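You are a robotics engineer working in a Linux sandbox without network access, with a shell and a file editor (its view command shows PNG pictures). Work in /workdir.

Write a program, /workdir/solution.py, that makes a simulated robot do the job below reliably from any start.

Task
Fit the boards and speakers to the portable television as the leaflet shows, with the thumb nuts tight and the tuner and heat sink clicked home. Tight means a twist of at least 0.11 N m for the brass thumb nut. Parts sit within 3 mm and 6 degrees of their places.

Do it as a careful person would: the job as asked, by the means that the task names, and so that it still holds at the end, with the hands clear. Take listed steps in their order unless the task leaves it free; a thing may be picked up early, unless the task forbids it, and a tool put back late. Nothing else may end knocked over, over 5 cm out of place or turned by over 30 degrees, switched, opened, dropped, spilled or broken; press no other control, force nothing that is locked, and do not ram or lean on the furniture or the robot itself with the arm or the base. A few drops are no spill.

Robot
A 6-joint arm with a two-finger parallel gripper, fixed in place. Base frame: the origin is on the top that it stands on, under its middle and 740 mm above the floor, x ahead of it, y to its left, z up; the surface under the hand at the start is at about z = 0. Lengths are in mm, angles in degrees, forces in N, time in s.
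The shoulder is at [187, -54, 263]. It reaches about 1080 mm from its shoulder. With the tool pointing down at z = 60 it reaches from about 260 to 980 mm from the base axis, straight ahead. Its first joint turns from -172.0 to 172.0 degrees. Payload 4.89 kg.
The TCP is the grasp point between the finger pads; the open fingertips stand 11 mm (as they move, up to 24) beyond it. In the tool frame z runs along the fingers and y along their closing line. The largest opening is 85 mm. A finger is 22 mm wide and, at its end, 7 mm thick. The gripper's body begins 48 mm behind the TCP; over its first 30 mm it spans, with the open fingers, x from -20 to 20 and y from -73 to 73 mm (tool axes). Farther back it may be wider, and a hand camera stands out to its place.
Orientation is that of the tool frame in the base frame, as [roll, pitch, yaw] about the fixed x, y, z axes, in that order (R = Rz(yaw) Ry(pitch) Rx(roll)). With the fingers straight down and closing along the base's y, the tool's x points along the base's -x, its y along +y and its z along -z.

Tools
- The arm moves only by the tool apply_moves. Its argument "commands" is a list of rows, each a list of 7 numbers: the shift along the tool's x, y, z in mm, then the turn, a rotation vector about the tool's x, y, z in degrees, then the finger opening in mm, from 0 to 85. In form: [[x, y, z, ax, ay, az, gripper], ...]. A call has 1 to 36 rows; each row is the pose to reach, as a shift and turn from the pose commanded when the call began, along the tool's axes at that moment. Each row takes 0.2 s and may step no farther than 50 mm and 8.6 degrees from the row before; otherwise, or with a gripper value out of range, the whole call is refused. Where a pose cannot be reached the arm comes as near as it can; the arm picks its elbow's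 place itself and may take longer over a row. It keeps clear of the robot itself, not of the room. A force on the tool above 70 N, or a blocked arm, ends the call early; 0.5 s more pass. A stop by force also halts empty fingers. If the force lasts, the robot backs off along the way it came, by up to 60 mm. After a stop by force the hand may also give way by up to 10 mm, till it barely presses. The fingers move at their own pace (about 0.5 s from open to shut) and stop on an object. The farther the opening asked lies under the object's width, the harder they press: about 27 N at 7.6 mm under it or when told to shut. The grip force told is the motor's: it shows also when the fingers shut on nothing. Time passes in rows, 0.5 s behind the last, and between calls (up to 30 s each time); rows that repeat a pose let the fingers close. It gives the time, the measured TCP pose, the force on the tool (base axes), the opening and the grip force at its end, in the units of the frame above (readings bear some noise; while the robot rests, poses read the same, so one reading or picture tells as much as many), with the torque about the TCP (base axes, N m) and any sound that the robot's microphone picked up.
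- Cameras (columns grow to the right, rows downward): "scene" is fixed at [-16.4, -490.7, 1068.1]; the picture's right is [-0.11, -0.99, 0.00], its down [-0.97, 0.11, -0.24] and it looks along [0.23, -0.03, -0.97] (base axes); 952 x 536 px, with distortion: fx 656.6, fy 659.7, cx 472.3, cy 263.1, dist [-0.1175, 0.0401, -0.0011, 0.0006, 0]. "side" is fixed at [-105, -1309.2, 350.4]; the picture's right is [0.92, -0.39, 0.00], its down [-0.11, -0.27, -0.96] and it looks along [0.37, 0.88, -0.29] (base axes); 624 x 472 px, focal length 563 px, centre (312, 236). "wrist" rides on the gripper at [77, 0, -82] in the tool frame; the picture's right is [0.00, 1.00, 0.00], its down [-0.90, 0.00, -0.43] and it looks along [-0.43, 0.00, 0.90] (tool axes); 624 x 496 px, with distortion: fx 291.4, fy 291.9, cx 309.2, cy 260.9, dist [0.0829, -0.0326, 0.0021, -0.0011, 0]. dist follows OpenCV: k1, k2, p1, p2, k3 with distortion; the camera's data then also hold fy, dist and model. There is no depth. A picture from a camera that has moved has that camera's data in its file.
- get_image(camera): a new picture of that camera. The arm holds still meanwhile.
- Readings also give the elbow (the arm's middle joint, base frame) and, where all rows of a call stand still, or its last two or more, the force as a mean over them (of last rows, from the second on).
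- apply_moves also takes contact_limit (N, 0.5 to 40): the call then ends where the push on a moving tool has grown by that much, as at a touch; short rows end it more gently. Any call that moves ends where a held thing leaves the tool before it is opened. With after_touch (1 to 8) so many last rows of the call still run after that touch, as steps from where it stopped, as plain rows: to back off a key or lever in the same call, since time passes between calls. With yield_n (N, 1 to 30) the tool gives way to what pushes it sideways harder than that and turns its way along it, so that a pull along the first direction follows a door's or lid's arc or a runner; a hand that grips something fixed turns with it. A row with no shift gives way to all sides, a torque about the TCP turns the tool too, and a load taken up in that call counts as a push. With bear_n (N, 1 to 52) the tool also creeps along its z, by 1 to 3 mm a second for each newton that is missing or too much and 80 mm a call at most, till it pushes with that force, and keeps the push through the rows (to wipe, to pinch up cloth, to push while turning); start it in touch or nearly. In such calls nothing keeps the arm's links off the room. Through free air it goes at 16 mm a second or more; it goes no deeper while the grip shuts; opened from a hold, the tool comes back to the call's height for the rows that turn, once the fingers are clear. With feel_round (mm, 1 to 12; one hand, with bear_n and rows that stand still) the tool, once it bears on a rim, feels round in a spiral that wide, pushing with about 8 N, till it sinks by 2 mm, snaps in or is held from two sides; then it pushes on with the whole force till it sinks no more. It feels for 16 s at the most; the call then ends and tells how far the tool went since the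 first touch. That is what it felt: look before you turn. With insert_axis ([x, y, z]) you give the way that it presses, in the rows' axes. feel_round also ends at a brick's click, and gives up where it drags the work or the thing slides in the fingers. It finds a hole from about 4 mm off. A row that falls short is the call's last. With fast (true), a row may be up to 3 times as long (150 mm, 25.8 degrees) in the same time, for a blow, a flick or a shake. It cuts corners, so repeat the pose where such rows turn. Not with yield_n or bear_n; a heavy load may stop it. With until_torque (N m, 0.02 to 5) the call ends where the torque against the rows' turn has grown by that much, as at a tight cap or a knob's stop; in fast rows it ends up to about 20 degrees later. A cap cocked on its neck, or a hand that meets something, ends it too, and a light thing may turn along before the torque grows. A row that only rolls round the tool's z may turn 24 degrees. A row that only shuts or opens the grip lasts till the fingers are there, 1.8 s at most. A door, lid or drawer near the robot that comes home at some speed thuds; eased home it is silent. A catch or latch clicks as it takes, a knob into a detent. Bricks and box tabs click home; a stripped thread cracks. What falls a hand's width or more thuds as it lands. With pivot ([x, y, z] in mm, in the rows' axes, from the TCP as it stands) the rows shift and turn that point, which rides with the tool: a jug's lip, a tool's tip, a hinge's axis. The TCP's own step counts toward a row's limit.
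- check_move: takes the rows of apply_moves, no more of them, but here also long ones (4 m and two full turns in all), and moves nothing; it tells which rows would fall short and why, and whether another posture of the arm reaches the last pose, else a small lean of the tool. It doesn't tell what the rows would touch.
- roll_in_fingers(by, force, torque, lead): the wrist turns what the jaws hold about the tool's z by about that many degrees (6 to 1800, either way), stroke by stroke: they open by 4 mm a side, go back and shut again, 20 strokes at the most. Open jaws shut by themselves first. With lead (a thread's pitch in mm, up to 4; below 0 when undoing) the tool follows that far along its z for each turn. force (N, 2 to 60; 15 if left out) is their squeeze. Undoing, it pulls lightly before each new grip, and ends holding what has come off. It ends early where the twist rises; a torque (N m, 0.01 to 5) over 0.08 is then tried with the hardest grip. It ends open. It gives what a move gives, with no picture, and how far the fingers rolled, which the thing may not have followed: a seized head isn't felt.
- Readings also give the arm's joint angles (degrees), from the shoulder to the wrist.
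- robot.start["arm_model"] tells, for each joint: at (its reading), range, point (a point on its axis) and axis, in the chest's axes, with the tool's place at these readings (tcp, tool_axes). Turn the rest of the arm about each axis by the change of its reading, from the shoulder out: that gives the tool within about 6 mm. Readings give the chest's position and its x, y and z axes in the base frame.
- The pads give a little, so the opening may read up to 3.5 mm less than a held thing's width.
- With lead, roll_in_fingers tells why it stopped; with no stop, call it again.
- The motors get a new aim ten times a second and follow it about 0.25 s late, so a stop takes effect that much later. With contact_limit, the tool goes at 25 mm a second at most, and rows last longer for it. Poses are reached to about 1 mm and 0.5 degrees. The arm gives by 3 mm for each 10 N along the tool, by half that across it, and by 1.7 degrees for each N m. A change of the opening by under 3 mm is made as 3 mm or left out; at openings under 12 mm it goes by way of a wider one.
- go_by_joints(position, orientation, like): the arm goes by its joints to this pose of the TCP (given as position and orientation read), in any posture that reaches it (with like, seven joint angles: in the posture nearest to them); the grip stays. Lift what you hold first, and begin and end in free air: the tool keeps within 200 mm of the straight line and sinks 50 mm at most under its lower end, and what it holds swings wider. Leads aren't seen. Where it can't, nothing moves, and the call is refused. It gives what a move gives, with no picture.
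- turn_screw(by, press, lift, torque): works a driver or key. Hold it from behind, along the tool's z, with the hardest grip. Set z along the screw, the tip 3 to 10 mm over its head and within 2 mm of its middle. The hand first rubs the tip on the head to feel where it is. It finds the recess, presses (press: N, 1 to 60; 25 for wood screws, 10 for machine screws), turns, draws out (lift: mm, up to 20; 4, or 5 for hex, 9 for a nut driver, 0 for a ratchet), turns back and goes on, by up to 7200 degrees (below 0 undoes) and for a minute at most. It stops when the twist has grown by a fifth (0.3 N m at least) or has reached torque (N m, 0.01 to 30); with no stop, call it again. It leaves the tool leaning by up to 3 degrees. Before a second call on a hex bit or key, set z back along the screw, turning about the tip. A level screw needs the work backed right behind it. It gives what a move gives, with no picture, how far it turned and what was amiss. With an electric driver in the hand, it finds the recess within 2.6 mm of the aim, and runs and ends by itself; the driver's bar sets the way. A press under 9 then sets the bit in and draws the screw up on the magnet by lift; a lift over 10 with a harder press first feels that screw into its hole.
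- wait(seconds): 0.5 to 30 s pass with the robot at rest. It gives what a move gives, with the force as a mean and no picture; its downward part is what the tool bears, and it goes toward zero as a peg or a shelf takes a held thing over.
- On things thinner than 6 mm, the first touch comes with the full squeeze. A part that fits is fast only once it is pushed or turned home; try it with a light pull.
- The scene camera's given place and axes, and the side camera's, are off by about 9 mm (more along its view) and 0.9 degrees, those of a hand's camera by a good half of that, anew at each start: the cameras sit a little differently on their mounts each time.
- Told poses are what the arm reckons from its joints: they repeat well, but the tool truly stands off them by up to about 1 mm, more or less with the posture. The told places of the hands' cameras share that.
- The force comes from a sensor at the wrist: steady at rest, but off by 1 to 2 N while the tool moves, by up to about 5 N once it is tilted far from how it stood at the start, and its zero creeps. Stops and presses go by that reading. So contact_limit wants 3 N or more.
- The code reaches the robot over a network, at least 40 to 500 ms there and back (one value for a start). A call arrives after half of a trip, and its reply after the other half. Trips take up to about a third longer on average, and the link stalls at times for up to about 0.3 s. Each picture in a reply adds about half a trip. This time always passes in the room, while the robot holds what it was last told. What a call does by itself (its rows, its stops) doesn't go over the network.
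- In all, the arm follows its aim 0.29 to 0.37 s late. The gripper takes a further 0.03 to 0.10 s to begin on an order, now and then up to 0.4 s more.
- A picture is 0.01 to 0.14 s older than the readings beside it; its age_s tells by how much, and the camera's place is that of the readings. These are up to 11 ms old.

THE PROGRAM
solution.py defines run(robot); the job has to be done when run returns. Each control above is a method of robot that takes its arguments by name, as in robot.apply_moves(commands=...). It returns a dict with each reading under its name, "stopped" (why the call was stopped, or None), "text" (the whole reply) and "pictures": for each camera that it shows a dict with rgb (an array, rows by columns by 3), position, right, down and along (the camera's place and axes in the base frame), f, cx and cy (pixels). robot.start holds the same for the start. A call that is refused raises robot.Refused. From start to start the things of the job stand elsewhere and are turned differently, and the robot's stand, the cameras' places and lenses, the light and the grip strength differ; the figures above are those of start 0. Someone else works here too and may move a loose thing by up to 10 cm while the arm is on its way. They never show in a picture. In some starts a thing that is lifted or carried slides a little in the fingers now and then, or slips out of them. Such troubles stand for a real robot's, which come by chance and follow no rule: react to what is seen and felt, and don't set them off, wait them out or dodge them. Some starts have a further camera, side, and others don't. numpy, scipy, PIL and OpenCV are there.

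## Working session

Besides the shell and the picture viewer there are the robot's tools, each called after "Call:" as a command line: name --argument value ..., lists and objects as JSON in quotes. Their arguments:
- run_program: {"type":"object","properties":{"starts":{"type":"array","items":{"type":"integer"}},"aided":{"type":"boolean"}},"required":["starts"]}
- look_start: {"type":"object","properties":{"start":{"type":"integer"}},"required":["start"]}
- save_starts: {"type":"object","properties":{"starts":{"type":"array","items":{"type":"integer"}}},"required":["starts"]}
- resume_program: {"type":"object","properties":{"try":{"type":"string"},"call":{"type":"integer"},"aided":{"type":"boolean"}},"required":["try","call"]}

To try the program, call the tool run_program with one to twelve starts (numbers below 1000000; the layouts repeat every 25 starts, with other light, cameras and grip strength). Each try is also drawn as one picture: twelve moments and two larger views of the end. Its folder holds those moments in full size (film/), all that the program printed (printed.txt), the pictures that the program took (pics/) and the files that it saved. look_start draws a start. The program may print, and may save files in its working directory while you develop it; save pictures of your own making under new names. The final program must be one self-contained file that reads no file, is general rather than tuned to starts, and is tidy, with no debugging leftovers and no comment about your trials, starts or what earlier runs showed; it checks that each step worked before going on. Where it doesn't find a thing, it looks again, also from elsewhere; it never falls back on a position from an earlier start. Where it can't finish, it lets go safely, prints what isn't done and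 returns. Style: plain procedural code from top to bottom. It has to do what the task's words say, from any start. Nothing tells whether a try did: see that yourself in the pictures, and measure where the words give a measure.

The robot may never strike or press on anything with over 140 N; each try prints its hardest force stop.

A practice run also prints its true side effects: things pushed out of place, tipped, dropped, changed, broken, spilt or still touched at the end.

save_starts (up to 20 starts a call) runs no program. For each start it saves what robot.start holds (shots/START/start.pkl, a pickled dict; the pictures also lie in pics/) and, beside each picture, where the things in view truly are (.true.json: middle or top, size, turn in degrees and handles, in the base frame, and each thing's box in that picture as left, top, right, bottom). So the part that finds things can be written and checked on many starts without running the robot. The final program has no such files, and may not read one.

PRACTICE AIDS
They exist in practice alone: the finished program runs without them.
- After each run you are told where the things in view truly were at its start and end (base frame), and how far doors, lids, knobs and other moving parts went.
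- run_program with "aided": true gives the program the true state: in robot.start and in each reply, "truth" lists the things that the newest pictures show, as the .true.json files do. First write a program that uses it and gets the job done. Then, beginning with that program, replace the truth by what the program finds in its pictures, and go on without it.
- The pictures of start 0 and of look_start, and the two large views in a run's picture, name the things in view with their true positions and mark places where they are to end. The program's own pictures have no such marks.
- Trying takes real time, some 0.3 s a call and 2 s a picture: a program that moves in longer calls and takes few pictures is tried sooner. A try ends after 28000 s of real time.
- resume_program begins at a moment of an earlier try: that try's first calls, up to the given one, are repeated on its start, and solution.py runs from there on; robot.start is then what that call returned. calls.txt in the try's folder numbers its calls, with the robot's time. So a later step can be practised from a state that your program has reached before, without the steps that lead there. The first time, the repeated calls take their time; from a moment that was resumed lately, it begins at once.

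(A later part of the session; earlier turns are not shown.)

```bash
cd /workdir && cat src/j_handle.py
```

```text
# ---------------------------------------------------------------- searching

BENCH_SPOTS = [(-370, 150), (-370, -80), (0, -240), (330, -200), (330, 130)]
MORE_SPOTS = [(0, 140), (200, 140), (-200, 140), (330, 260), (-370, 290), (450, -40), (280, -40), (450, -260), (200, -260),
              (-200, -260), (-450, -240), (-480, 30)]


def survey(spots, distance):
    """Look at spots of the bench, the nearest first. Yields each view."""
    points = [carry(state.tv, (x, y, 0)) for x, y in spots]
    while points:
        points.sort(key=lambda point: norm(point[:2] - state.tool[:2, 3]))
        view = look_at(points.pop(0), distance)
        if view:
            take_stock(view)
            log("survey", {n: len(loose(k)) for n, k in vars(KINDS).items() if loose(k)})
            yield view


def watch_tv():
    """Picture the television as it is now, so that a part that falls on it later will stand out."""
    view = look_at(carry(state.tv, (0, -10, PLATE)), 370)
    state.tv_views = [view] if view else []


def search(kind, due):
    """Look for a missing part, from where it was last known outward. Returns whether it, or a sign of it, was found."""
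    view, leads = look_at(state.last_known[:3, 3] * [1, 1, 0], 280), []
    if view:
        take_stock(view)
    lookouts = [(view, []) for view in state.tv_views] + [(view, [(TV_SPACE, state.tv)]) for view in state.lookouts]
    for before, screens in sorted(lookouts, key=lambda lookout: apart(lookout[0].eye, state.last_known)):
        if len(loose(kind)) >= due or any(lead.score > 0.25 for lead in leads):
            break
        if travel(before.tool, before.side, before.grip):
            view = snap()
            take_stock(view)
            leads += [lead for lead in suspects(kind, view, before, screens) if lead.score > 0.1 and untried(lead)]
            log("search", kind.name, len(loose(kind)), due, before.call, [(round(float(p.score), 2), middle(p).round().tolist()) for p in leads])
    if all(lead.score <= 0.25 for lead in leads) and len(loose(kind)) < due:
        any(len(loose(kind)) >= due for _ in survey(MORE_SPOTS, 280))
    if len(loose(kind)) < due and leads:
        state.parts.append(max(leads, key=lambda lead: lead.score))
        state.tried.append(middle(state.parts[-1]))
        state.fumbled.add(kind.name)
    return len(loose(kind)) >= due or bool(leads)


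def untried(lead):
    """Whether a suspect place is neither that of a known part nor one that has come to nothing."""
    reach = lead.kind.radius + 8
    return (all(norm(middle(part) - middle(lead)) > reach for part in loose(lead.kind))
            and sum(norm(point - middle(lead)) < reach for point in state.tried) < 2)


def forget(part):
    state.parts = [other for other in state.parts if other is not part]


def look_closely(part, goal):
    """Look at a part from close by; from two sides where it may have fallen over. Returns it, or None, and the views."""
    kind, point = part.kind, middle(part)
    if kind.name in state.fumbled:
        views = [look_at(point, 165 + kind.radius, None, 25)]
        rolled = state.joints - [0, 0, 0, 0, 0, np.copysign(110, state.joints[5])]
        views.append(look_at(point, 165 + kind.radius, rolled, 25))
    else:
        plan = make_plan(part, goal)
        views = [look_at(part.pose[:3, 3], 190 + 0.7 * kind.radius, plan and plan.pick.joints)]
    views = [view for view in views if view]
    for view in views:
        take_stock(view)
    if kind.name in state.fumbled:
        forget(part)
        found, score = settle_stray(part, views) if views else (None, 0)
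        if score > 0.2 and not is_built(found):
            state.parts = [other for other in state.parts if not overlap(other, found)] + [found]
            return found, views
    near = [other for other in loose(kind) if norm(middle(other) - point) < 25]
    if not near: log("NOT SEEN", kind.name)
    return min(near, key=lambda other: norm(middle(other) - point), default=None), views


def is_built(part):
    """Whether a sighting is only one of the parts that are fitted already."""
    return any(model is part.kind.model and apart(pose, part.pose) < part.kind.radius for model, pose in state.built)


# ---------------------------------------------------------------- picking up

def holding():
    return state.held is not None and abs(state.reply["opening"] - state.held.width) < 4.5


def creep(goal, limit, step=2.0):
    """Go straight to a tool pose till the push reaches the limit. Returns how far above it the tool stopped."""
    start = state.aim
    if not follow(line(start, goal, step) + [goal], contact_limit=limit):
        way = goal[:3, 3] - start[:3, 3]
        state.aim = blend(start, goal, np.clip((state.tool[:3, 3] - start[:3, 3]) @ way / (way @ way + 1e-9), 0, 1))
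    log("creep", state.tool[:3, 3] - goal[:3, 3], state.reply["contact_force"], (state.reply["stopped"] or "")[:30], state.reply.get("heard"))
    return state.tool[2, 3] - goal[2, 3]


def comes_free(pull):
    """Try the held part with a light pull. Returns whether it came along."""
    return creep(shift(0, 0, LIFT) @ state.aim, pull, 4) > -2.5


def lower_till_borne():
    creep(shift(0, 0, -state.tool[2, 3]) @ state.aim, 5, 5)


def let_go(opening):
    """Open the fingers and draw them up and away."""
    set_fingers(min(opening, 85))
    state.held = None
    clear = shift(0, 0, 12) @ state.aim @ shift(0, 0, -12)
    follow(line(state.aim, clear, 12) + line(clear, shift(0, 0, 33) @ clear, 25))


def pick_up(part, views, goal):
    """Check that the part is still there, grip it and check the grip. Returns whether it is held."""
    kind, plan = part.kind, make_plan(part, goal)
    if not plan or not travel(plan.pick.pose @ shift(0, 0, -APPROACH), plan.pick.side, plan.grip.opening):
        log("NO WAY" if plan else "NO PLAN", kind.name, rp(part.pose))
        state.spurned.add(plan and id(plan.grip))
        part.trouble += 1
        if part.trouble > 2:
            forget(part)
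        return False
    log("look", kind.name, rp(part.pose), part.support, "grip", plan.grip.cost, plan.grip.width, "cost", plan.cost, plan.pick.side)
    forget(part)
    view, others, usual = snap(), fixtures() + shapes(state.parts), min(kind.clear, part.support)
    slack = kind.slack / 2 if kind.board or tilt(part.pose) < 1 else np.array([1, 1, 1, 2, 2, 2 * (not kind.ring)])
    pose, support = fit(kind.model, part.pose @ plan.pick.spin, [view], slack, others=others)
    log("hover", rp(pose), support)
    if support < 0.75 * usual or apart(pose, part.pose) > 4:
        log("MOVED")
        return False
    pose = fit(kind.model, pose, [view, *views], slack + [0, 0, 1, 0, 0, 0], (2, 1.5), others)[0]
    tool = pose @ plan.grip.pose
    if go_straight(tool @ shift(0, 0, -30), 25) and creep(tool, 6, 5) < 2.5:
        set_fingers(plan.grip.width - 9)
        seen, support = fit(kind.model, pose, [snap()], slack * [0.8, 0.8, 0.2, 0.2, 0.4, 0.8], others=others)
        log("grip", state.reply["opening"], state.reply["finger_force"], state.reply["contact_force"], to_row(inv(pose) @ seen), support)
        state.held = Bag(kind=kind, pose=inv(seen) @ state.tool, width=plan.grip.width, release=plan.grip.release)
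        if holding() and support > 0.4 * usual and comes_free(12):
            return True
    log("MISSED")
    state.fumbled.add(kind.name)
    state.spurned.add(id(plan.grip))
    let_go(plan.grip.opening)
    return False


# ---------------------------------------------------------------- setting parts in place

def measure_hold(view):
    """Find how the held part sits in the fingers now: it may have slid down, or swung round if it is held off its middle."""
    held, kind = state.held, state.held.kind
    pose, tips = state.tool @ inv(held.pose), state.tool @ shift(0, 0, finger_length(held.width))
    frame = shift(*carry(tips, -5 * UP)) @ turn(z=heading(tips @ turn(z=90)))
    depth = min(carry(pose, kind.model.points)[:, 2].max() - lowest(state.tool, hand_shape(held.width)), HOVER)
    swings = range(-12, 13, 2) if abs(carry(inv(frame) @ pose, kind.size * UP / 2)[1]) > 15 else [0]
    slid = [frame @ shift(0, 0, -drop) @ turn(x=angle) @ inv(frame) @ pose for drop in np.arange(0, max(depth, 2)) for angle in swings]
    starts = [pose] + [guess for _, guess in scan(kind.plain, slid, [view], 0, 0.6)[:3]]
    fits = [fit(kind.model, start, [view], [0.4, 0.5, 0.8, 1, 0.5, 0.5 * (not kind.ring)], frame=frame)[0] for start in starts]
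    now, score = best_of((guess, match(kind.plain, guess, [view]) + 0.04 * (guess is fits[0])) for guess in fits)
    log("hand", to_row(inv(frame) @ now @ inv(pose) @ frame), score, "SLID" * (now is not fits[0]), state.reply["opening"])
    held.pose = inv(now) @ state.tool


def aim_at(goal, view, in_front):
    """The goal as this view of the television has it."""
    others = [(model, pose) for model, pose in fixtures() if model is not TV] + [in_front]
    tv, support = fit(TV, state.tv, [view], [1, 1, 1, 0.1, 0.1, 0.15], (3, 2, 1.5), others, goal)
    log("tv", to_row(inv(goal) @ tv @ inv(state.tv) @ goal), support)
    return tv @ inv(state.tv) @ goal if support > 0.4 else goal


def carry_over(goal):
    """Bring the held part over a goal. Returns the goal turned as the part will come down on it, or None."""
    kind = state.held.kind
    options = place_stances(kind, goal, state.held, obstacles())
    for stance in sorted(options, key=lambda stance: stance.cost + effort(stance.joints, state.joints))[:3]:
        if holding() and travel(shift(0, 0, kind.entry + HOVER) @ stance.pose, stance.side):
            return goal @ stance.spin
    log("CARRY FAILED", len(options), state.reply["stopped"], state.reply["opening"], rp(state.tool))
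    return None


def feel_in():
    """Feel round for the hole with the held part, pressing straight down."""
    down = (-UP @ state.aim[:3, :3]).tolist()
    note(state.robot.apply_moves(commands=rows_for([state.aim] * 3), bear_n=8, feel_round=4, insert_axis=down))
    log("felt", state.tool[:3, 3] - state.aim[:3, 3], state.reply["contact_force"], state.reply["stopped"])
    state.aim = state.tool


def click_home():
    """Push the held part down till it snaps in. Returns whether it was heard to, or else resists a light pull."""
    if "snap" not in state.sounds:
        creep(shift(0, 0, -12) @ state.aim, 24, 0.6)
    go_straight(shift(0, 0, 0.3 * max(state.reply["contact_force"][2], 0)) @ state.aim)
    return "snap" in state.sounds or not comes_free(7)


def set_on(goal):
    """Carry the held part over its goal, slide it on, click it home if it snaps, and let go. Returns its pose, or None."""
    held, kind = state.held, state.held.kind
    goal = carry_over(goal)
    state.sounds.clear()
    for _ in range(2 * (goal is not None)):
        view = snap()
        measure_hold(view)
        tool = aim_at(goal, view, (kind.model, state.tool @ inv(held.pose))) @ held.pose
        go_straight(shift(0, 0, kind.entry + 3) @ tool, 6)
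        for push in (5, 12) if kind.ring else (5,):
            if holding() and state.tool[2, 3] - tool[2, 3] > kind.seat:
                creep(shift(0, 0, -1.5) @ tool, push)
        if holding() and state.tool[2, 3] - tool[2, 3] > kind.seat:
            log("BLOCKED", state.tool[2, 3] - tool[2, 3])
            feel_in()
        if not holding():
            break
        if state.tool[2, 3] - tool[2, 3] < kind.seat and (not kind.snaps or click_home()):
            pose = state.tool @ inv(held.pose)
            let_go(held.release)
            return pose
        go_straight(shift(0, 0, kind.entry + HOVER + tool[2, 3] - state.aim[2, 3]) @ state.aim, 6)
    return None


def put_aside(goal):
    """Set the held part down on the table, if possible where a new grip will bring it to the goal, and let go."""
    held, kind, boxes = state.held, state.held.kind, obstacles()
    rest, drop = resting(kind, held)
    places = (shift(0, 0, drop) @ place @ rest for place in spare_places(kind))
    places = list(islice((place for place in places if place_stances(kind, place, held, boxes)), 24))
    good = (place for place in places if tilt(rest) < 1 and choose_grip(kind, shift(0, 0, -drop) @ place, goal, boxes))
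    for place in chain(islice(good, 2), places[::8]):
        place = carry_over(place)
        if not holding():
            return
        if place is not None:
            measure_hold(snap())
            creep(shift(0, 0, -2) @ place @ held.pose, 5)
            break
    else:
        lower_till_borne()
    pose = shift(0, 0, 2 - drop) @ state.tool @ inv(held.pose)
    log("PUT ASIDE", rp(pose), drop)
    if holding():
        state.parts.append(Bag(kind=kind, pose=pose, support=0, trouble=0))
    let_go(held.release)


def tighten(place):
    """Run the nut at this place down with the wrist and tighten it. Returns whether the twist was reached."""
    boxes, hand = obstacles(), hand_shape(30)
    options = []
    for side in (1, -1):
        tools = [shift(*place[:3, 3]) @ spin @ KINDS.nut.grips[0].pose for spin in KINDS.nut.spins]
        joints = [joints_for(tool, side) for tool in tools]
        free = {round(j[5]): clearance(j, hand, boxes, 3) > 2 for j in joints if j is not None}
        for tool, j in zip(tools, joints):
            if j is not None and free[round(j[5])]:
                room = min([abs(roll - j[5]) for roll in free if not free[roll]] + [172 - abs(j[5]), 125])
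                options.append((effort(j, state.joints) - room / 3, len(options), tool, side))
    for _, _, tool, side in sorted(options)[:3]:
        if travel(shift(0, 0, 20) @ tool, side, 28) and creep(tool, 6, 5) < 2:
            break
    else:
        return False
    for _ in range(3):
        note(state.robot.roll_in_fingers(by=1440, force=15, torque=0.15, lead=0.8))
        state.aim, state.grip = state.tool, 28
        log("rolled", state.reply.get("fingers rolled"), state.reply["stopped"], state.reply.get("heard"), state.tool[2, 3] - tool[2, 3], state.joints[5])
        tight = "torque" in (state.reply["stopped"] or "")
        if tight:
            break
    let_go(28)
    return tight


def off_goal(kind, pose, goal):
    """How far the farthest edge of a part lies from where it belongs."""
    points = kind.model.points
    return min(norm(carry(pose, points) - carry(goal @ spin, points), axis=1).max() for spin in kind.spins)


def seated(kind, goal):
    """Whether a picture shows the part at its goal."""
    view = snap()
    goal = aim_at(goal, view, (kind.model, goal))
    poses = [fit(kind.model, shift(0, 0, z) @ goal, [view], [0.4, 0.4, 2, 1, 1, 0.5], others=fixtures())[0] for z in (0, 3)]
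    pose, score = best_of((pose, match(kind.plain, pose, [view])) for pose in poses)
    log("seat", to_row(inv(goal) @ pose), score, off_goal(kind, pose, goal))
    return score > 0.1 and off_goal(kind, shift(0, 0, max(goal[2, 3] - pose[2, 3], 0)) @ pose, goal) < 2.7


def bring(part, views, goal):
    """Pick a part up and set it on its goal. Returns its pose there, or None."""
    if not pick_up(part, views, goal):
        return None
    pose = set_on(goal)
    if pose is None:
        if holding():
            put_aside(goal)
        else: log("SLIP", rp(state.tool))
        state.held, state.last_known = None, state.tool
        state.fumbled.add(part.kind.name)
    return pose


def fit_part(kind, goal, due):
    """Fetch one of the parts of this kind that are still due and fit it at the goal. Returns whether that worked."""
    state.tried, state.spurned, vain = [], set(), 0
    for _ in range(16):
        if len(loose(kind)) < due and vain < 2 and not search(kind, due):
            state.tried, vain = [], vain + 1
        if not loose(kind):
            continue
        part = min(loose(kind), key=lambda part: 1000 * part.trouble + apart(part.pose, goal))
        if part.support:
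            state.last_known = part.pose
        part, views = look_closely(part, goal)
        if part is None:
            continue
        there = not kind.snaps and off_goal(kind, part.pose, goal) < (8 if kind is KINDS.nut else 3.5)
        pose = part.pose if there else bring(part, views, goal)
        if pose is None:
            continue
        forget(part)
        if tighten(pose) and seated(kind, goal) if kind is KINDS.nut else there or seated(kind, goal) or kind.snaps:
            state.built.append((kind.model, goal))
            return True
        log("NOT SEATED")
        state.parts.append(Bag(kind=kind, pose=goal, support=0, trouble=-1))
        state.last_known = goal
        state.fumbled.add(kind.name)
    return False
```

```bash
cd /workdir && cat src/a_base.py src/b_models.py src/c_fit.py
```

```text
"""Fit the boards and speakers to the portable television.

Every thing is found by fitting the edges of a small solid model to the hand camera's pictures.
The same models keep the arm clear of the bench. Poses are 4 x 4 matrices; units are mm, degrees and N.
"""
from functools import cache, partial
from itertools import chain, islice, product
from types import SimpleNamespace as Bag

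import cv2
import numpy as np
from numpy.linalg import inv, norm
from scipy.spatial.transform import Rotation

UP = np.array([0.0, 0.0, 1.0])
BOTH = (0, 180)
state = Bag()


# ---------------------------------------------------------------- poses

def shift(x=0.0, y=0.0, z=0.0):
    pose = np.eye(4)
    pose[:3, 3] = x, y, z
    return pose


def turn(x=0.0, y=0.0, z=0.0):
    pose = np.eye(4)
    pose[:3, :3] = cv2.Rodrigues(np.radians([float(x), float(y), float(z)]))[0]
    return pose


def to_pose(row):
    return shift(*row[:3]) @ turn(*row[3:6])


def to_row(pose):
    return np.r_[pose[:3, 3], Rotation.from_matrix(pose[:3, :3]).as_rotvec(degrees=True)]


def carry(pose, points):
    return np.asarray(points, float) @ pose[:3, :3].T + pose[:3, 3]


def heading(pose):
    return np.degrees(np.arctan2(pose[1, 0], pose[0, 0]))


def tilt(pose):
    return np.degrees(np.arccos(np.clip(pose[2, 2], -1, 1)))


def apart(a, b):
    return norm(a[:2, 3] - b[:2, 3])


def blend(a, b, share):
    return a @ to_pose(share * to_row(inv(a) @ b))


# ---------------------------------------------------------------- models

def oblong(length, width, x=0.0, y=0.0):
    return np.array([[-1, -1], [1, -1], [1, 1], [-1, 1]]) * [length / 2, width / 2] + [x, y]


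def oval(length, width, x=0.0, y=0.0):
    angles = np.radians(np.arange(0, 360, 15))
    return np.c_[np.cos(angles), np.sin(angles)] * [length / 2, width / 2] + [x, y]


def disc(diameter, x=0.0, y=0.0):
    return oval(diameter, diameter, x, y)


def solid(outline, low, high, top=1.0, sides=0.4, crease=True):
    """An upright prism. top and sides weigh its edges in a fit; without crease only its silhouette counts."""
    return Bag(outline=outline, low=low, high=high, top=top, sides=sides, crease=crease, sign=0, face=UP)


def block(outline, low, high):
    """A prism that only hides things and stands in the way."""
    return solid(outline, low, high, 0, 0)


def mark(outline, height, sign=0, weight=1.0, face=UP):
    """A flat outline that is brighter (1) or darker (-1) inside, or either (0)."""
    return Bag(outline=outline, low=height, high=height, top=weight, sides=0, crease=True, sign=sign * face[2], face=face)


def make_model(pieces, spacing=3.0):
    """Edge samples, half-spaces and boxes (middle, half sizes, corner radius) of solids and marks."""
    samples, hulls, boxes = [], [], []

    def add_edge(a, b, face, other, crease, sign, weight):
        count = max(1, round(norm(b - a) / spacing))
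        for share in (np.arange(count) + 0.5) / count if weight else ():
            samples.append(np.r_[a + share * (b - a), (b - a) / norm(b - a), face, other, crease, sign, weight])

    for piece in pieces:
        corners = np.c_[piece.outline, np.zeros(len(piece.outline))]
        along = np.roll(corners, -1, 0) - corners
        outward = np.cross(along, UP) / norm(along, axis=1)[:, None]
        low, high, flat = piece.low * UP, piece.high * UP, piece.low == piece.high
        for k, (a, b) in enumerate(zip(corners, corners + along)):
            add_edge(a + high, b + high, piece.face, piece.face if flat else outward[k], piece.crease, piece.sign, piece.top)
            add_edge(a + low, b + low, -UP, outward[k], piece.crease, 0, piece.sides / 2)
            add_edge(a + low, a + high, outward[k - 1], outward[k], False, 0, piece.sides)
        if not flat:
            hulls.append((np.r_[outward, [UP, -UP]], np.r_[(outward * corners).sum(1), piece.high, -piece.low]))
            half = (np.ptp(corners, axis=0) + high - low) / 2
            boxes.append(np.r_[corners.mean(0) + (low + high) / 2, half, half[0] * (len(corners) > 4)])
    table = np.array(samples).reshape(-1, 15)
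    return Bag(points=table[:, :3], along=table[:, 3:6], face=table[:, 6:9], other=table[:, 9:12],
               crease=table[:, 12] > 0, sign=table[:, 13], weight=table[:, 14], hulls=hulls, boxes=np.array(boxes))


def ring_model(*pieces):
    return make_model([*pieces, mark(disc(5.6), pieces[0].high - 0.3, -1, 0.5), mark(disc(5.6), 0.3, -1, 0.5, -UP)])


def board_model(pieces):
    holes = [mark(disc(size, x), THICK, sign, 0.6) for x in (-88, 88) for size, sign in ((12.3, 0), (5.6, -1))]
    return make_model([solid(oblong(200, 56), 0, THICK, 1, 0)] + holes + pieces, 4)


# The television's frame lies on the table under its middle: x along it, y toward the leaflet.
PLATE, STUD_TOP, PEG_TOP, THICK = 34.0, 58.0, 54.0, 1.6
STUDS = [(-138, 70), (38, 70), (-38, -2), (138, -2)]
PEGS = [(-140, -78), (-40, -78), (40, -78), (140, -78)]

TV = make_model(
    [block(oblong(370, 258), 0, 12), block(oblong(348, 232), 12, 31), solid(oblong(340, 224), 32, PLATE, 0.2, 0.4, False),
     mark(oblong(60, 28, -125, -4), PLATE, 1, 0.5)]
    + [block(oblong(16, 62, x), 12, 36) for x in (-178, 178)]
    + [mark(disc(6, x, y), PLATE + 0.2, -1, 0.7) for x in (-160, 0, 160) for y in (-102, 102)]
    + [mark(oblong(3, 28, 74.8 + 8 * k, 88), PLATE + 0.1, -1, 0.3) for k in range(11)]
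    + [solid(disc(5, *at), PLATE, STUD_TOP - 1, 0, 0.7) for at in STUDS]
    + [solid(disc(5, *at), PLATE, PEG_TOP - 3, 0, 0.7) for at in PEGS])
TV_SPACE = make_model([block(oblong(352, 236), 0, 75)])
RACK = make_model([block(oblong(172, 132, -302.5, -36), 0, 4)] + [block(oblong(172, 8, -302.5, y), 4, 16) for y in (-94, 22)])
CLUTTER = make_model([
    block(oblong(420, 160, 575, 252), 0, 8), block(oblong(290, 90, 592, 97), 0, 90), block(oblong(400, 280, 935, 190), 0, 360),
    block(oblong(4000, 200, 0, 475), 0, 2000), block(oblong(900, 900, -1030, 0), 0, 150)]
    + [block(oblong(400, width, tip + 200, y), 0, 13) for tip, y, width in
       ((480, 15, 24), (507, -25, 16), (477, -66, 16), (510, -105, 16), (470, -145, 16))])
CARD = make_model([block(oblong(420, 303, 0, 151.5), -20, -0.5), mark(oblong(420, 303, 0, 151.5), 0, 1)], 10)
LEAN = turn(x=61)
CARD_FOOT = make_model([block(oblong(424, 165, 0, 90), 0, 5)])
STAND = make_model([block(disc(250), 0, 60), block(oblong(290, 354, 16, -54), 58, 102), block(disc(54, -78, -178), 100, 1100)])
TABLE = make_model([block(oblong(5000, 5000), -100, 0)])

SPACER, BUSH = ring_model(solid(disc(13), 0, 12)), ring_model(solid(disc(15), 0, 10))
NUT = ring_model(solid(disc(19.8), 4.5, 14), solid(disc(12), 0, 4.5, 0))
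BROWN = board_model([solid(oblong(30, 22), THICK, 24.2), solid(disc(16, -41, 8), THICK, 21.6),
                     solid(oblong(18, 8, -42, -18), THICK, 13.6), solid(oblong(20, 7, 40, -20), THICK, 9.4)])
GREEN = board_model([solid(oblong(17.5, 13, 0, 21.7), THICK, 14.3), solid(oblong(16, 6, 60, -20), THICK, 6.4),
                     mark(oblong(40.8, 28.8, -30, -8), 6.1, 1), mark(oblong(35, 35, 31, -6), 6.1, 1),
                     mark(oblong(18, 18, 31, -6), 3, -1, 0.5)])
TUNER_CASE = make_model([block(oblong(35.7, 23.7), 0, 16)])
TUNER = make_model([solid(oblong(35.7, 23.7), 0, 16), mark(oblong(26, 12), 16.3, 1, 0.5), block(oblong(8, 10, -8, -17), 4, 12)])
FINS = [mark(oblong(0.1, 26, x), 18, 0, 0.15) for x in np.linspace(-10.2, 10.2, 6)]
SINK_TOP = make_model(FINS, 2)
SINK = make_model([solid(oblong(30, 30), 0, 3.5, 0.5, 2), block(oblong(22, 30), 3.5, 17.8)] + FINS
                  + [solid(oblong(1.4, 30, x), 3.5, 18, 0.7, 0.5, False) for x in (-14.3, 14.3)], 2)
SPEAKER = make_model([solid(oblong(74, 34), 0, 23, 0.5), solid(oblong(118, 18), 10, 12.4, 1, 0), mark(oval(61.8, 27.8), 24.4, 0, 0.7)]
                     + [mark(disc(6.8, x), 12.4, 0, 0.5) for x in (-50, 50)])


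# ---------------------------------------------------------------- pictures and edge fitting

def edge_directions(log):
    """The doubled angle of the edge at each pixel, as a vector that is about 1 long on a clear edge."""
    dx, dy = cv2.Sobel(log, -1, 1, 0, scale=1 / 8), cv2.Sobel(log, -1, 0, 1, scale=1 / 8)
    ones = np.ones((1, 3), np.float32)
    xx, yy, xy = (cv2.transform(square, ones) for square in (dx * dx, dy * dy, dx * dy))
    return np.dstack([xx - yy, 2 * xy]) / (xx + yy + 0.06 ** 2)[..., None]


def make_view(picture, eye, screens=()):
    """A picture with its lens, the camera's pose and the things that ride in front of the camera."""
    rgb = cv2.GaussianBlur(picture["rgb"].astype(np.float32), (0, 0), 0.6)
    log = np.log(rgb + 10)
    return Bag(rgb=rgb, log=log, grain=edge_directions(log), eye=eye, screens=list(screens),
               focus=np.array([picture["f"], picture.get("fy", picture["f"])]),
               centre=np.array([picture["cx"], picture["cy"]]), lens=picture.get("dist", np.zeros(5)))


def project(view, points):
    q = (points - view.eye[:3, 3]) @ view.eye[:3, :3]
    depth = np.maximum(q[..., 2], 1e-3)
    x, y = q[..., 0] / depth, q[..., 1] / depth
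    k1, k2, p1, p2 = view.lens[:4]
    r = np.minimum(x * x + y * y, 2.2)
    s = 1 + r * (k1 + r * k2) + 2 * (p1 * y + p2 * x)
    return np.stack([x * s + p2 * r, y * s + p1 * r], -1) * view.focus + view.centre


def sample(image, pixels):
    return cv2.remap(image, np.clip(pixels, -9, 9999).astype(np.float32), None, cv2.INTER_LINEAR)


def hidden(points, eye, model, pose):
    """Which points the model's solids hide from the eye."""
    local = inv(pose)
    points = carry(local, points)
    rays = carry(local, eye) - points
    result = np.zeros(len(points), bool)
    for normals, offsets in model.hulls:
        rate = rays @ normals.T + 1e-9
        reach = (offsets - 0.1 - points @ normals.T) / rate
        result |= np.where(rate < 0, reach, 0).max(1) < np.where(rate > 0, reach, 1).min(1)
    return result


def shown(view, points, others=()):
    """Which points lie in the picture with neither the hand nor the other things in front of them."""
    pixels = project(view, points)
    keep = np.all((pixels > 3) & (pixels < np.subtract(view.rgb.shape[1::-1], 4)), 1)
    for model, pose in [*view.screens, *others]:
        keep[keep] = ~hidden(points[keep], view.eye[:3, 3], model, pose)
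    return keep


def edges_seen(model, pose, view, others=()):
    """The model's edge samples that the view shows: their numbers, pixels and inward normals."""
    sight = carry(inv(pose), view.eye[:3, 3]) - model.points
    face, other = (sight * model.face).sum(1) > 0, (sight * model.other).sum(1) > 0
    seen = np.flatnonzero((face != other) | (face & model.crease))
    points = carry(pose, model.points[seen])
    pixels = project(view, points)
    along = project(view, carry(pose, model.points[seen] + 0.1 * model.along[seen])) - pixels
    keep = shown(view, points, [(model, pose), *others])
    normals = along[:, ::-1] * [1, -1] / (norm(along, axis=1)[:, None] + 1e-9)
    return seen[keep], pixels[keep], normals[keep]


def find_edges(view, pixels, normals, signs, reach):
    """How far along each normal the best edge lies in the picture, and how clear it is (0 to 1)."""
    steps = np.arange(-reach - 1, reach + 1.1, 0.5)
    profile = sample(view.rgb, pixels[:, None] + normals[:, None] * steps[:, None])
    slope = (profile[:, 2:] - profile[:, :-2]) / (profile.mean((1, 2), keepdims=True) + 10)
    strength = norm(slope, axis=2) * (signs[:, None] * slope.sum(2) >= 0)
    before, here, after = strength[:, :-2], strength[:, 1:-1], strength[:, 2:]
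    clear = here ** 2 / (here ** 2 + 0.06 ** 2) * (here > before) * (here >= after)
    best = (clear * here ** 0.3 * np.exp(-0.7 * (steps[2:-2] / reach) ** 2)).argmax(1)
    before, here, after, clear = (a[np.arange(len(best)), best] for a in (before, here, after, clear))
    return steps[2:-2][best] + 0.25 * np.clip((after - before) / (2 * here - before - after + 1e-6), -1, 1), clear


def adjust(model, views, arrange, slack, reaches, others=()):
    """Edge fit over free numbers. arrange(numbers) gives the model's pose and each view's camera pose.

    slack is how far each number is likely to lie from zero. Returns the numbers and the share of edges that agree.
    """
    slack = np.array(slack, float)
    numbers, support = np.zeros(len(slack)), 0.0

    def arranged(values):
        pose, eyes = arrange(values)
        return pose, [Bag(**{**vars(view), "eye": eye}) for view, eye in zip(views, eyes)]

    for reach in reaches:
        pose, current = arranged(numbers)
        nudged = [arranged(numbers + 0.01 * unit) for unit in np.eye(len(slack))]
        rows = []
        for k, view in enumerate(current):
            seen, pixels, normals = edges_seen(model, pose, view, others)
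            if len(seen):
                offsets, clear = find_edges(view, pixels, normals, model.sign[seen], reach)
                rates = [((project(v[k], carry(p, model.points[seen])) - pixels) * normals).sum(1) / 0.01 for p, v in nudged]
                rows.append(np.c_[offsets, clear, model.weight[seen], np.transpose(rates) * slack])
        if sum(map(len, rows)) < 8:
            return numbers, 0.0
        table = np.concatenate(rows)
        (offsets, clear, weights), rates = table[:, :3].T, table[:, 3:]
        step = np.zeros(len(slack))
        for width in np.geomspace(reach, reach / 4, 4):
            trust = weights * clear / (1 + ((offsets - rates @ step) / width) ** 2) ** 2
            step = np.linalg.solve((rates.T * trust) @ rates + np.eye(len(slack)),
                                   (rates.T * trust) @ offsets - numbers / np.maximum(slack, 1e-9))
        numbers = numbers + step * slack
        support = np.average(clear * np.exp(-(offsets - rates @ step) ** 4), weights=weights)
    return numbers, support


def fit(model, pose, views, slack, reaches=(4, 3, 2, 1.5), others=(), frame=None):
    """Refine a pose; slack holds its likely error along and about its own axes, or those of the frame."""
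    frame = pose if frame is None else frame
    eyes, within = [view.eye for view in views], inv(frame) @ pose
    numbers, support = adjust(model, views, lambda n: (frame @ to_pose(n) @ within, eyes), slack, reaches, others)
    return frame @ to_pose(numbers) @ within, support


def best_of(fits):
    return max(fits, key=lambda result: result[1], default=(None, 0.0))


def scan(model, poses, views, span, step):
    """Slide each pose over a level grid. Returns (score, pose) for each, the best match of edge directions first."""
    line = np.arange(-span, span + step / 2, step)
    grid = np.array([(x, y, 0) for x in line for y in line])
    grains = [cv2.GaussianBlur(view.grain, (0, 0), max(0.6 * step * view.focus[0] / norm(poses[0][:3, 3] - view.eye[:3, 3]), 0.3))
              for view in views]
    results = []
    for pose in poses:
        scores, total = np.zeros(len(grid)), 0.15 * model.weight.sum() * len(views)
        for view, grain in zip(views, grains):
            seen, _, normals = edges_seen(model, pose, view)
            if len(seen):
                wanted = np.c_[normals[:, 0] ** 2 - normals[:, 1] ** 2, 2 * normals.prod(1)] * model.weight[seen, None]
                found = sample(grain, project(view, carry(pose, model.points[seen]) + grid[:, None]))
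                scores, total = scores + (found * wanted).sum((1, 2)), total + model.weight[seen].sum()
        results.append((scores.max() / total, shift(*grid[scores.argmax()]) @ pose))
    return sorted(results, key=lambda result: -result[0])


def match(model, pose, views):
    """How well the pictures' edges run as the model's do at this pose: about 0 by chance, 0.5 at best."""
    return scan(model, [pose], views, 0, 0.5)[0][0]


# ---------------------------------------------------------------- spotting things by outline and colour

def likeness(colours, ranges):
    """How well colours (redness, blueness, brightness) lie within ranges, from 0 to 1."""
    low, high = np.transpose(ranges).astype(np.float32)
    return np.clip(np.minimum(colours - low, high - colours).min(-1) / 0.12 + 0.5, 0, 1)


def make_map(view, height, span, pitch, others):
    """The picture laid flat on a level plane round the place that the camera looks at, with colours and edge directions."""
    ahead = view.eye[:3, :3] @ [0, -0.2, 1]
    middle = view.eye[:3, 3] + ahead * (height - view.eye[2, 3]) / min(ahead[2], -0.6)
    ticks = np.arange(-span, span, pitch, dtype=np.float32)
    points = np.dstack([*np.meshgrid(ticks + middle[0], ticks + middle[1]), np.full((len(ticks),) * 2, height)])
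    log = sample(view.log, project(view, points))
    coarse = points[2::4, 2::4]
    visible = shown(view, coarse.reshape(-1, 3), others).reshape(coarse.shape[:2])
    level = log.mean(2)
    usual = np.median(level[2::4, 2::4][visible]) if visible.any() else 0
    colours = np.dstack([log[..., 0] - log[..., 1] - state.white[0], log[..., 2] - log[..., 1] - state.white[1], level - usual])
    return Bag(view=view, points=points, pitch=pitch, colours=colours.astype(np.float32), grain=edge_directions(log),
               visible=cv2.resize(visible.astype(np.float32), level.shape))


def make_look(outlines, height, pitch, yaws, colour, patches=None):
    """How a thing's top looks: its outlines, and its colour within the first of them or within the patches."""
    return Bag(outlines=outlines, height=height, pitch=pitch, yaws=yaws, colour=colour, patches=patches or outlines[:1])


def spot(look, flat, most):
    """The likeliest poses of a thing on a map: where its top's outline and its colour both match."""
    shrink = max(1, round(look.pitch / flat.pitch))
    pitch = shrink * flat.pitch
    colour, grain, points = (cv2.resize(image, None, fx=1 / shrink, fy=1 / shrink, interpolation=cv2.INTER_AREA) for image in
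                             (likeness(flat.colours, look.colour) * flat.visible, flat.grain, flat.points))
    grain = cv2.split(cv2.GaussianBlur(grain, (0, 0), 0.7))
    model = make_model([mark(outline, 0) for outline in look.outlines], pitch)
    size = int(norm(model.points, axis=1).max() / pitch) + 3
    best, best_yaw = np.zeros_like(colour), np.zeros_like(colour)
    for yaw in look.yaws:
        spin = turn(z=yaw)
        face, edges = np.zeros((2 * size + 1,) * 2, np.float32), np.zeros((2, 2 * size + 1, 2 * size + 1), np.float32)
        for outline in look.patches:
            cv2.fillPoly(face, [np.round(16 * (outline @ spin[:2, :2].T / pitch + size)).astype(np.int32)], 1.0, shift=4)
        x, y = np.round(carry(spin, model.points)[:, :2] / pitch + size).astype(int).T
        a, b = carry(spin, model.along)[:, :2].T
        for kernel, wanted in zip(edges, (b * b - a * a, -2 * a * b)):
            np.add.at(kernel, (y, x), wanted / len(wanted))
        score = sum(map(correlate, grain, edges)) * np.maximum(correlate(colour, face / face.sum()), 0)
        best_yaw[score > best] = yaw
        best = np.maximum(best, score)
    found = []
    while len(found) < most and best.max() > 0.08:
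        y, x = np.unravel_index(best.argmax(), best.shape)
        found.append(Bag(score=best[y, x], point=points[y, x], yaw=best_yaw[y, x]))
        cv2.circle(best, (int(x), int(y)), int(0.7 * size), 0, -1)
    return found


def correlate(image, kernel):
    return cv2.filter2D(image, -1, kernel, borderType=cv2.BORDER_CONSTANT)


def along_sight(eye, point, height):
    """Where the line of sight through a point meets another height."""
    return eye + (point - eye) * (height - eye[2]) / (point[2] - eye[2])
```

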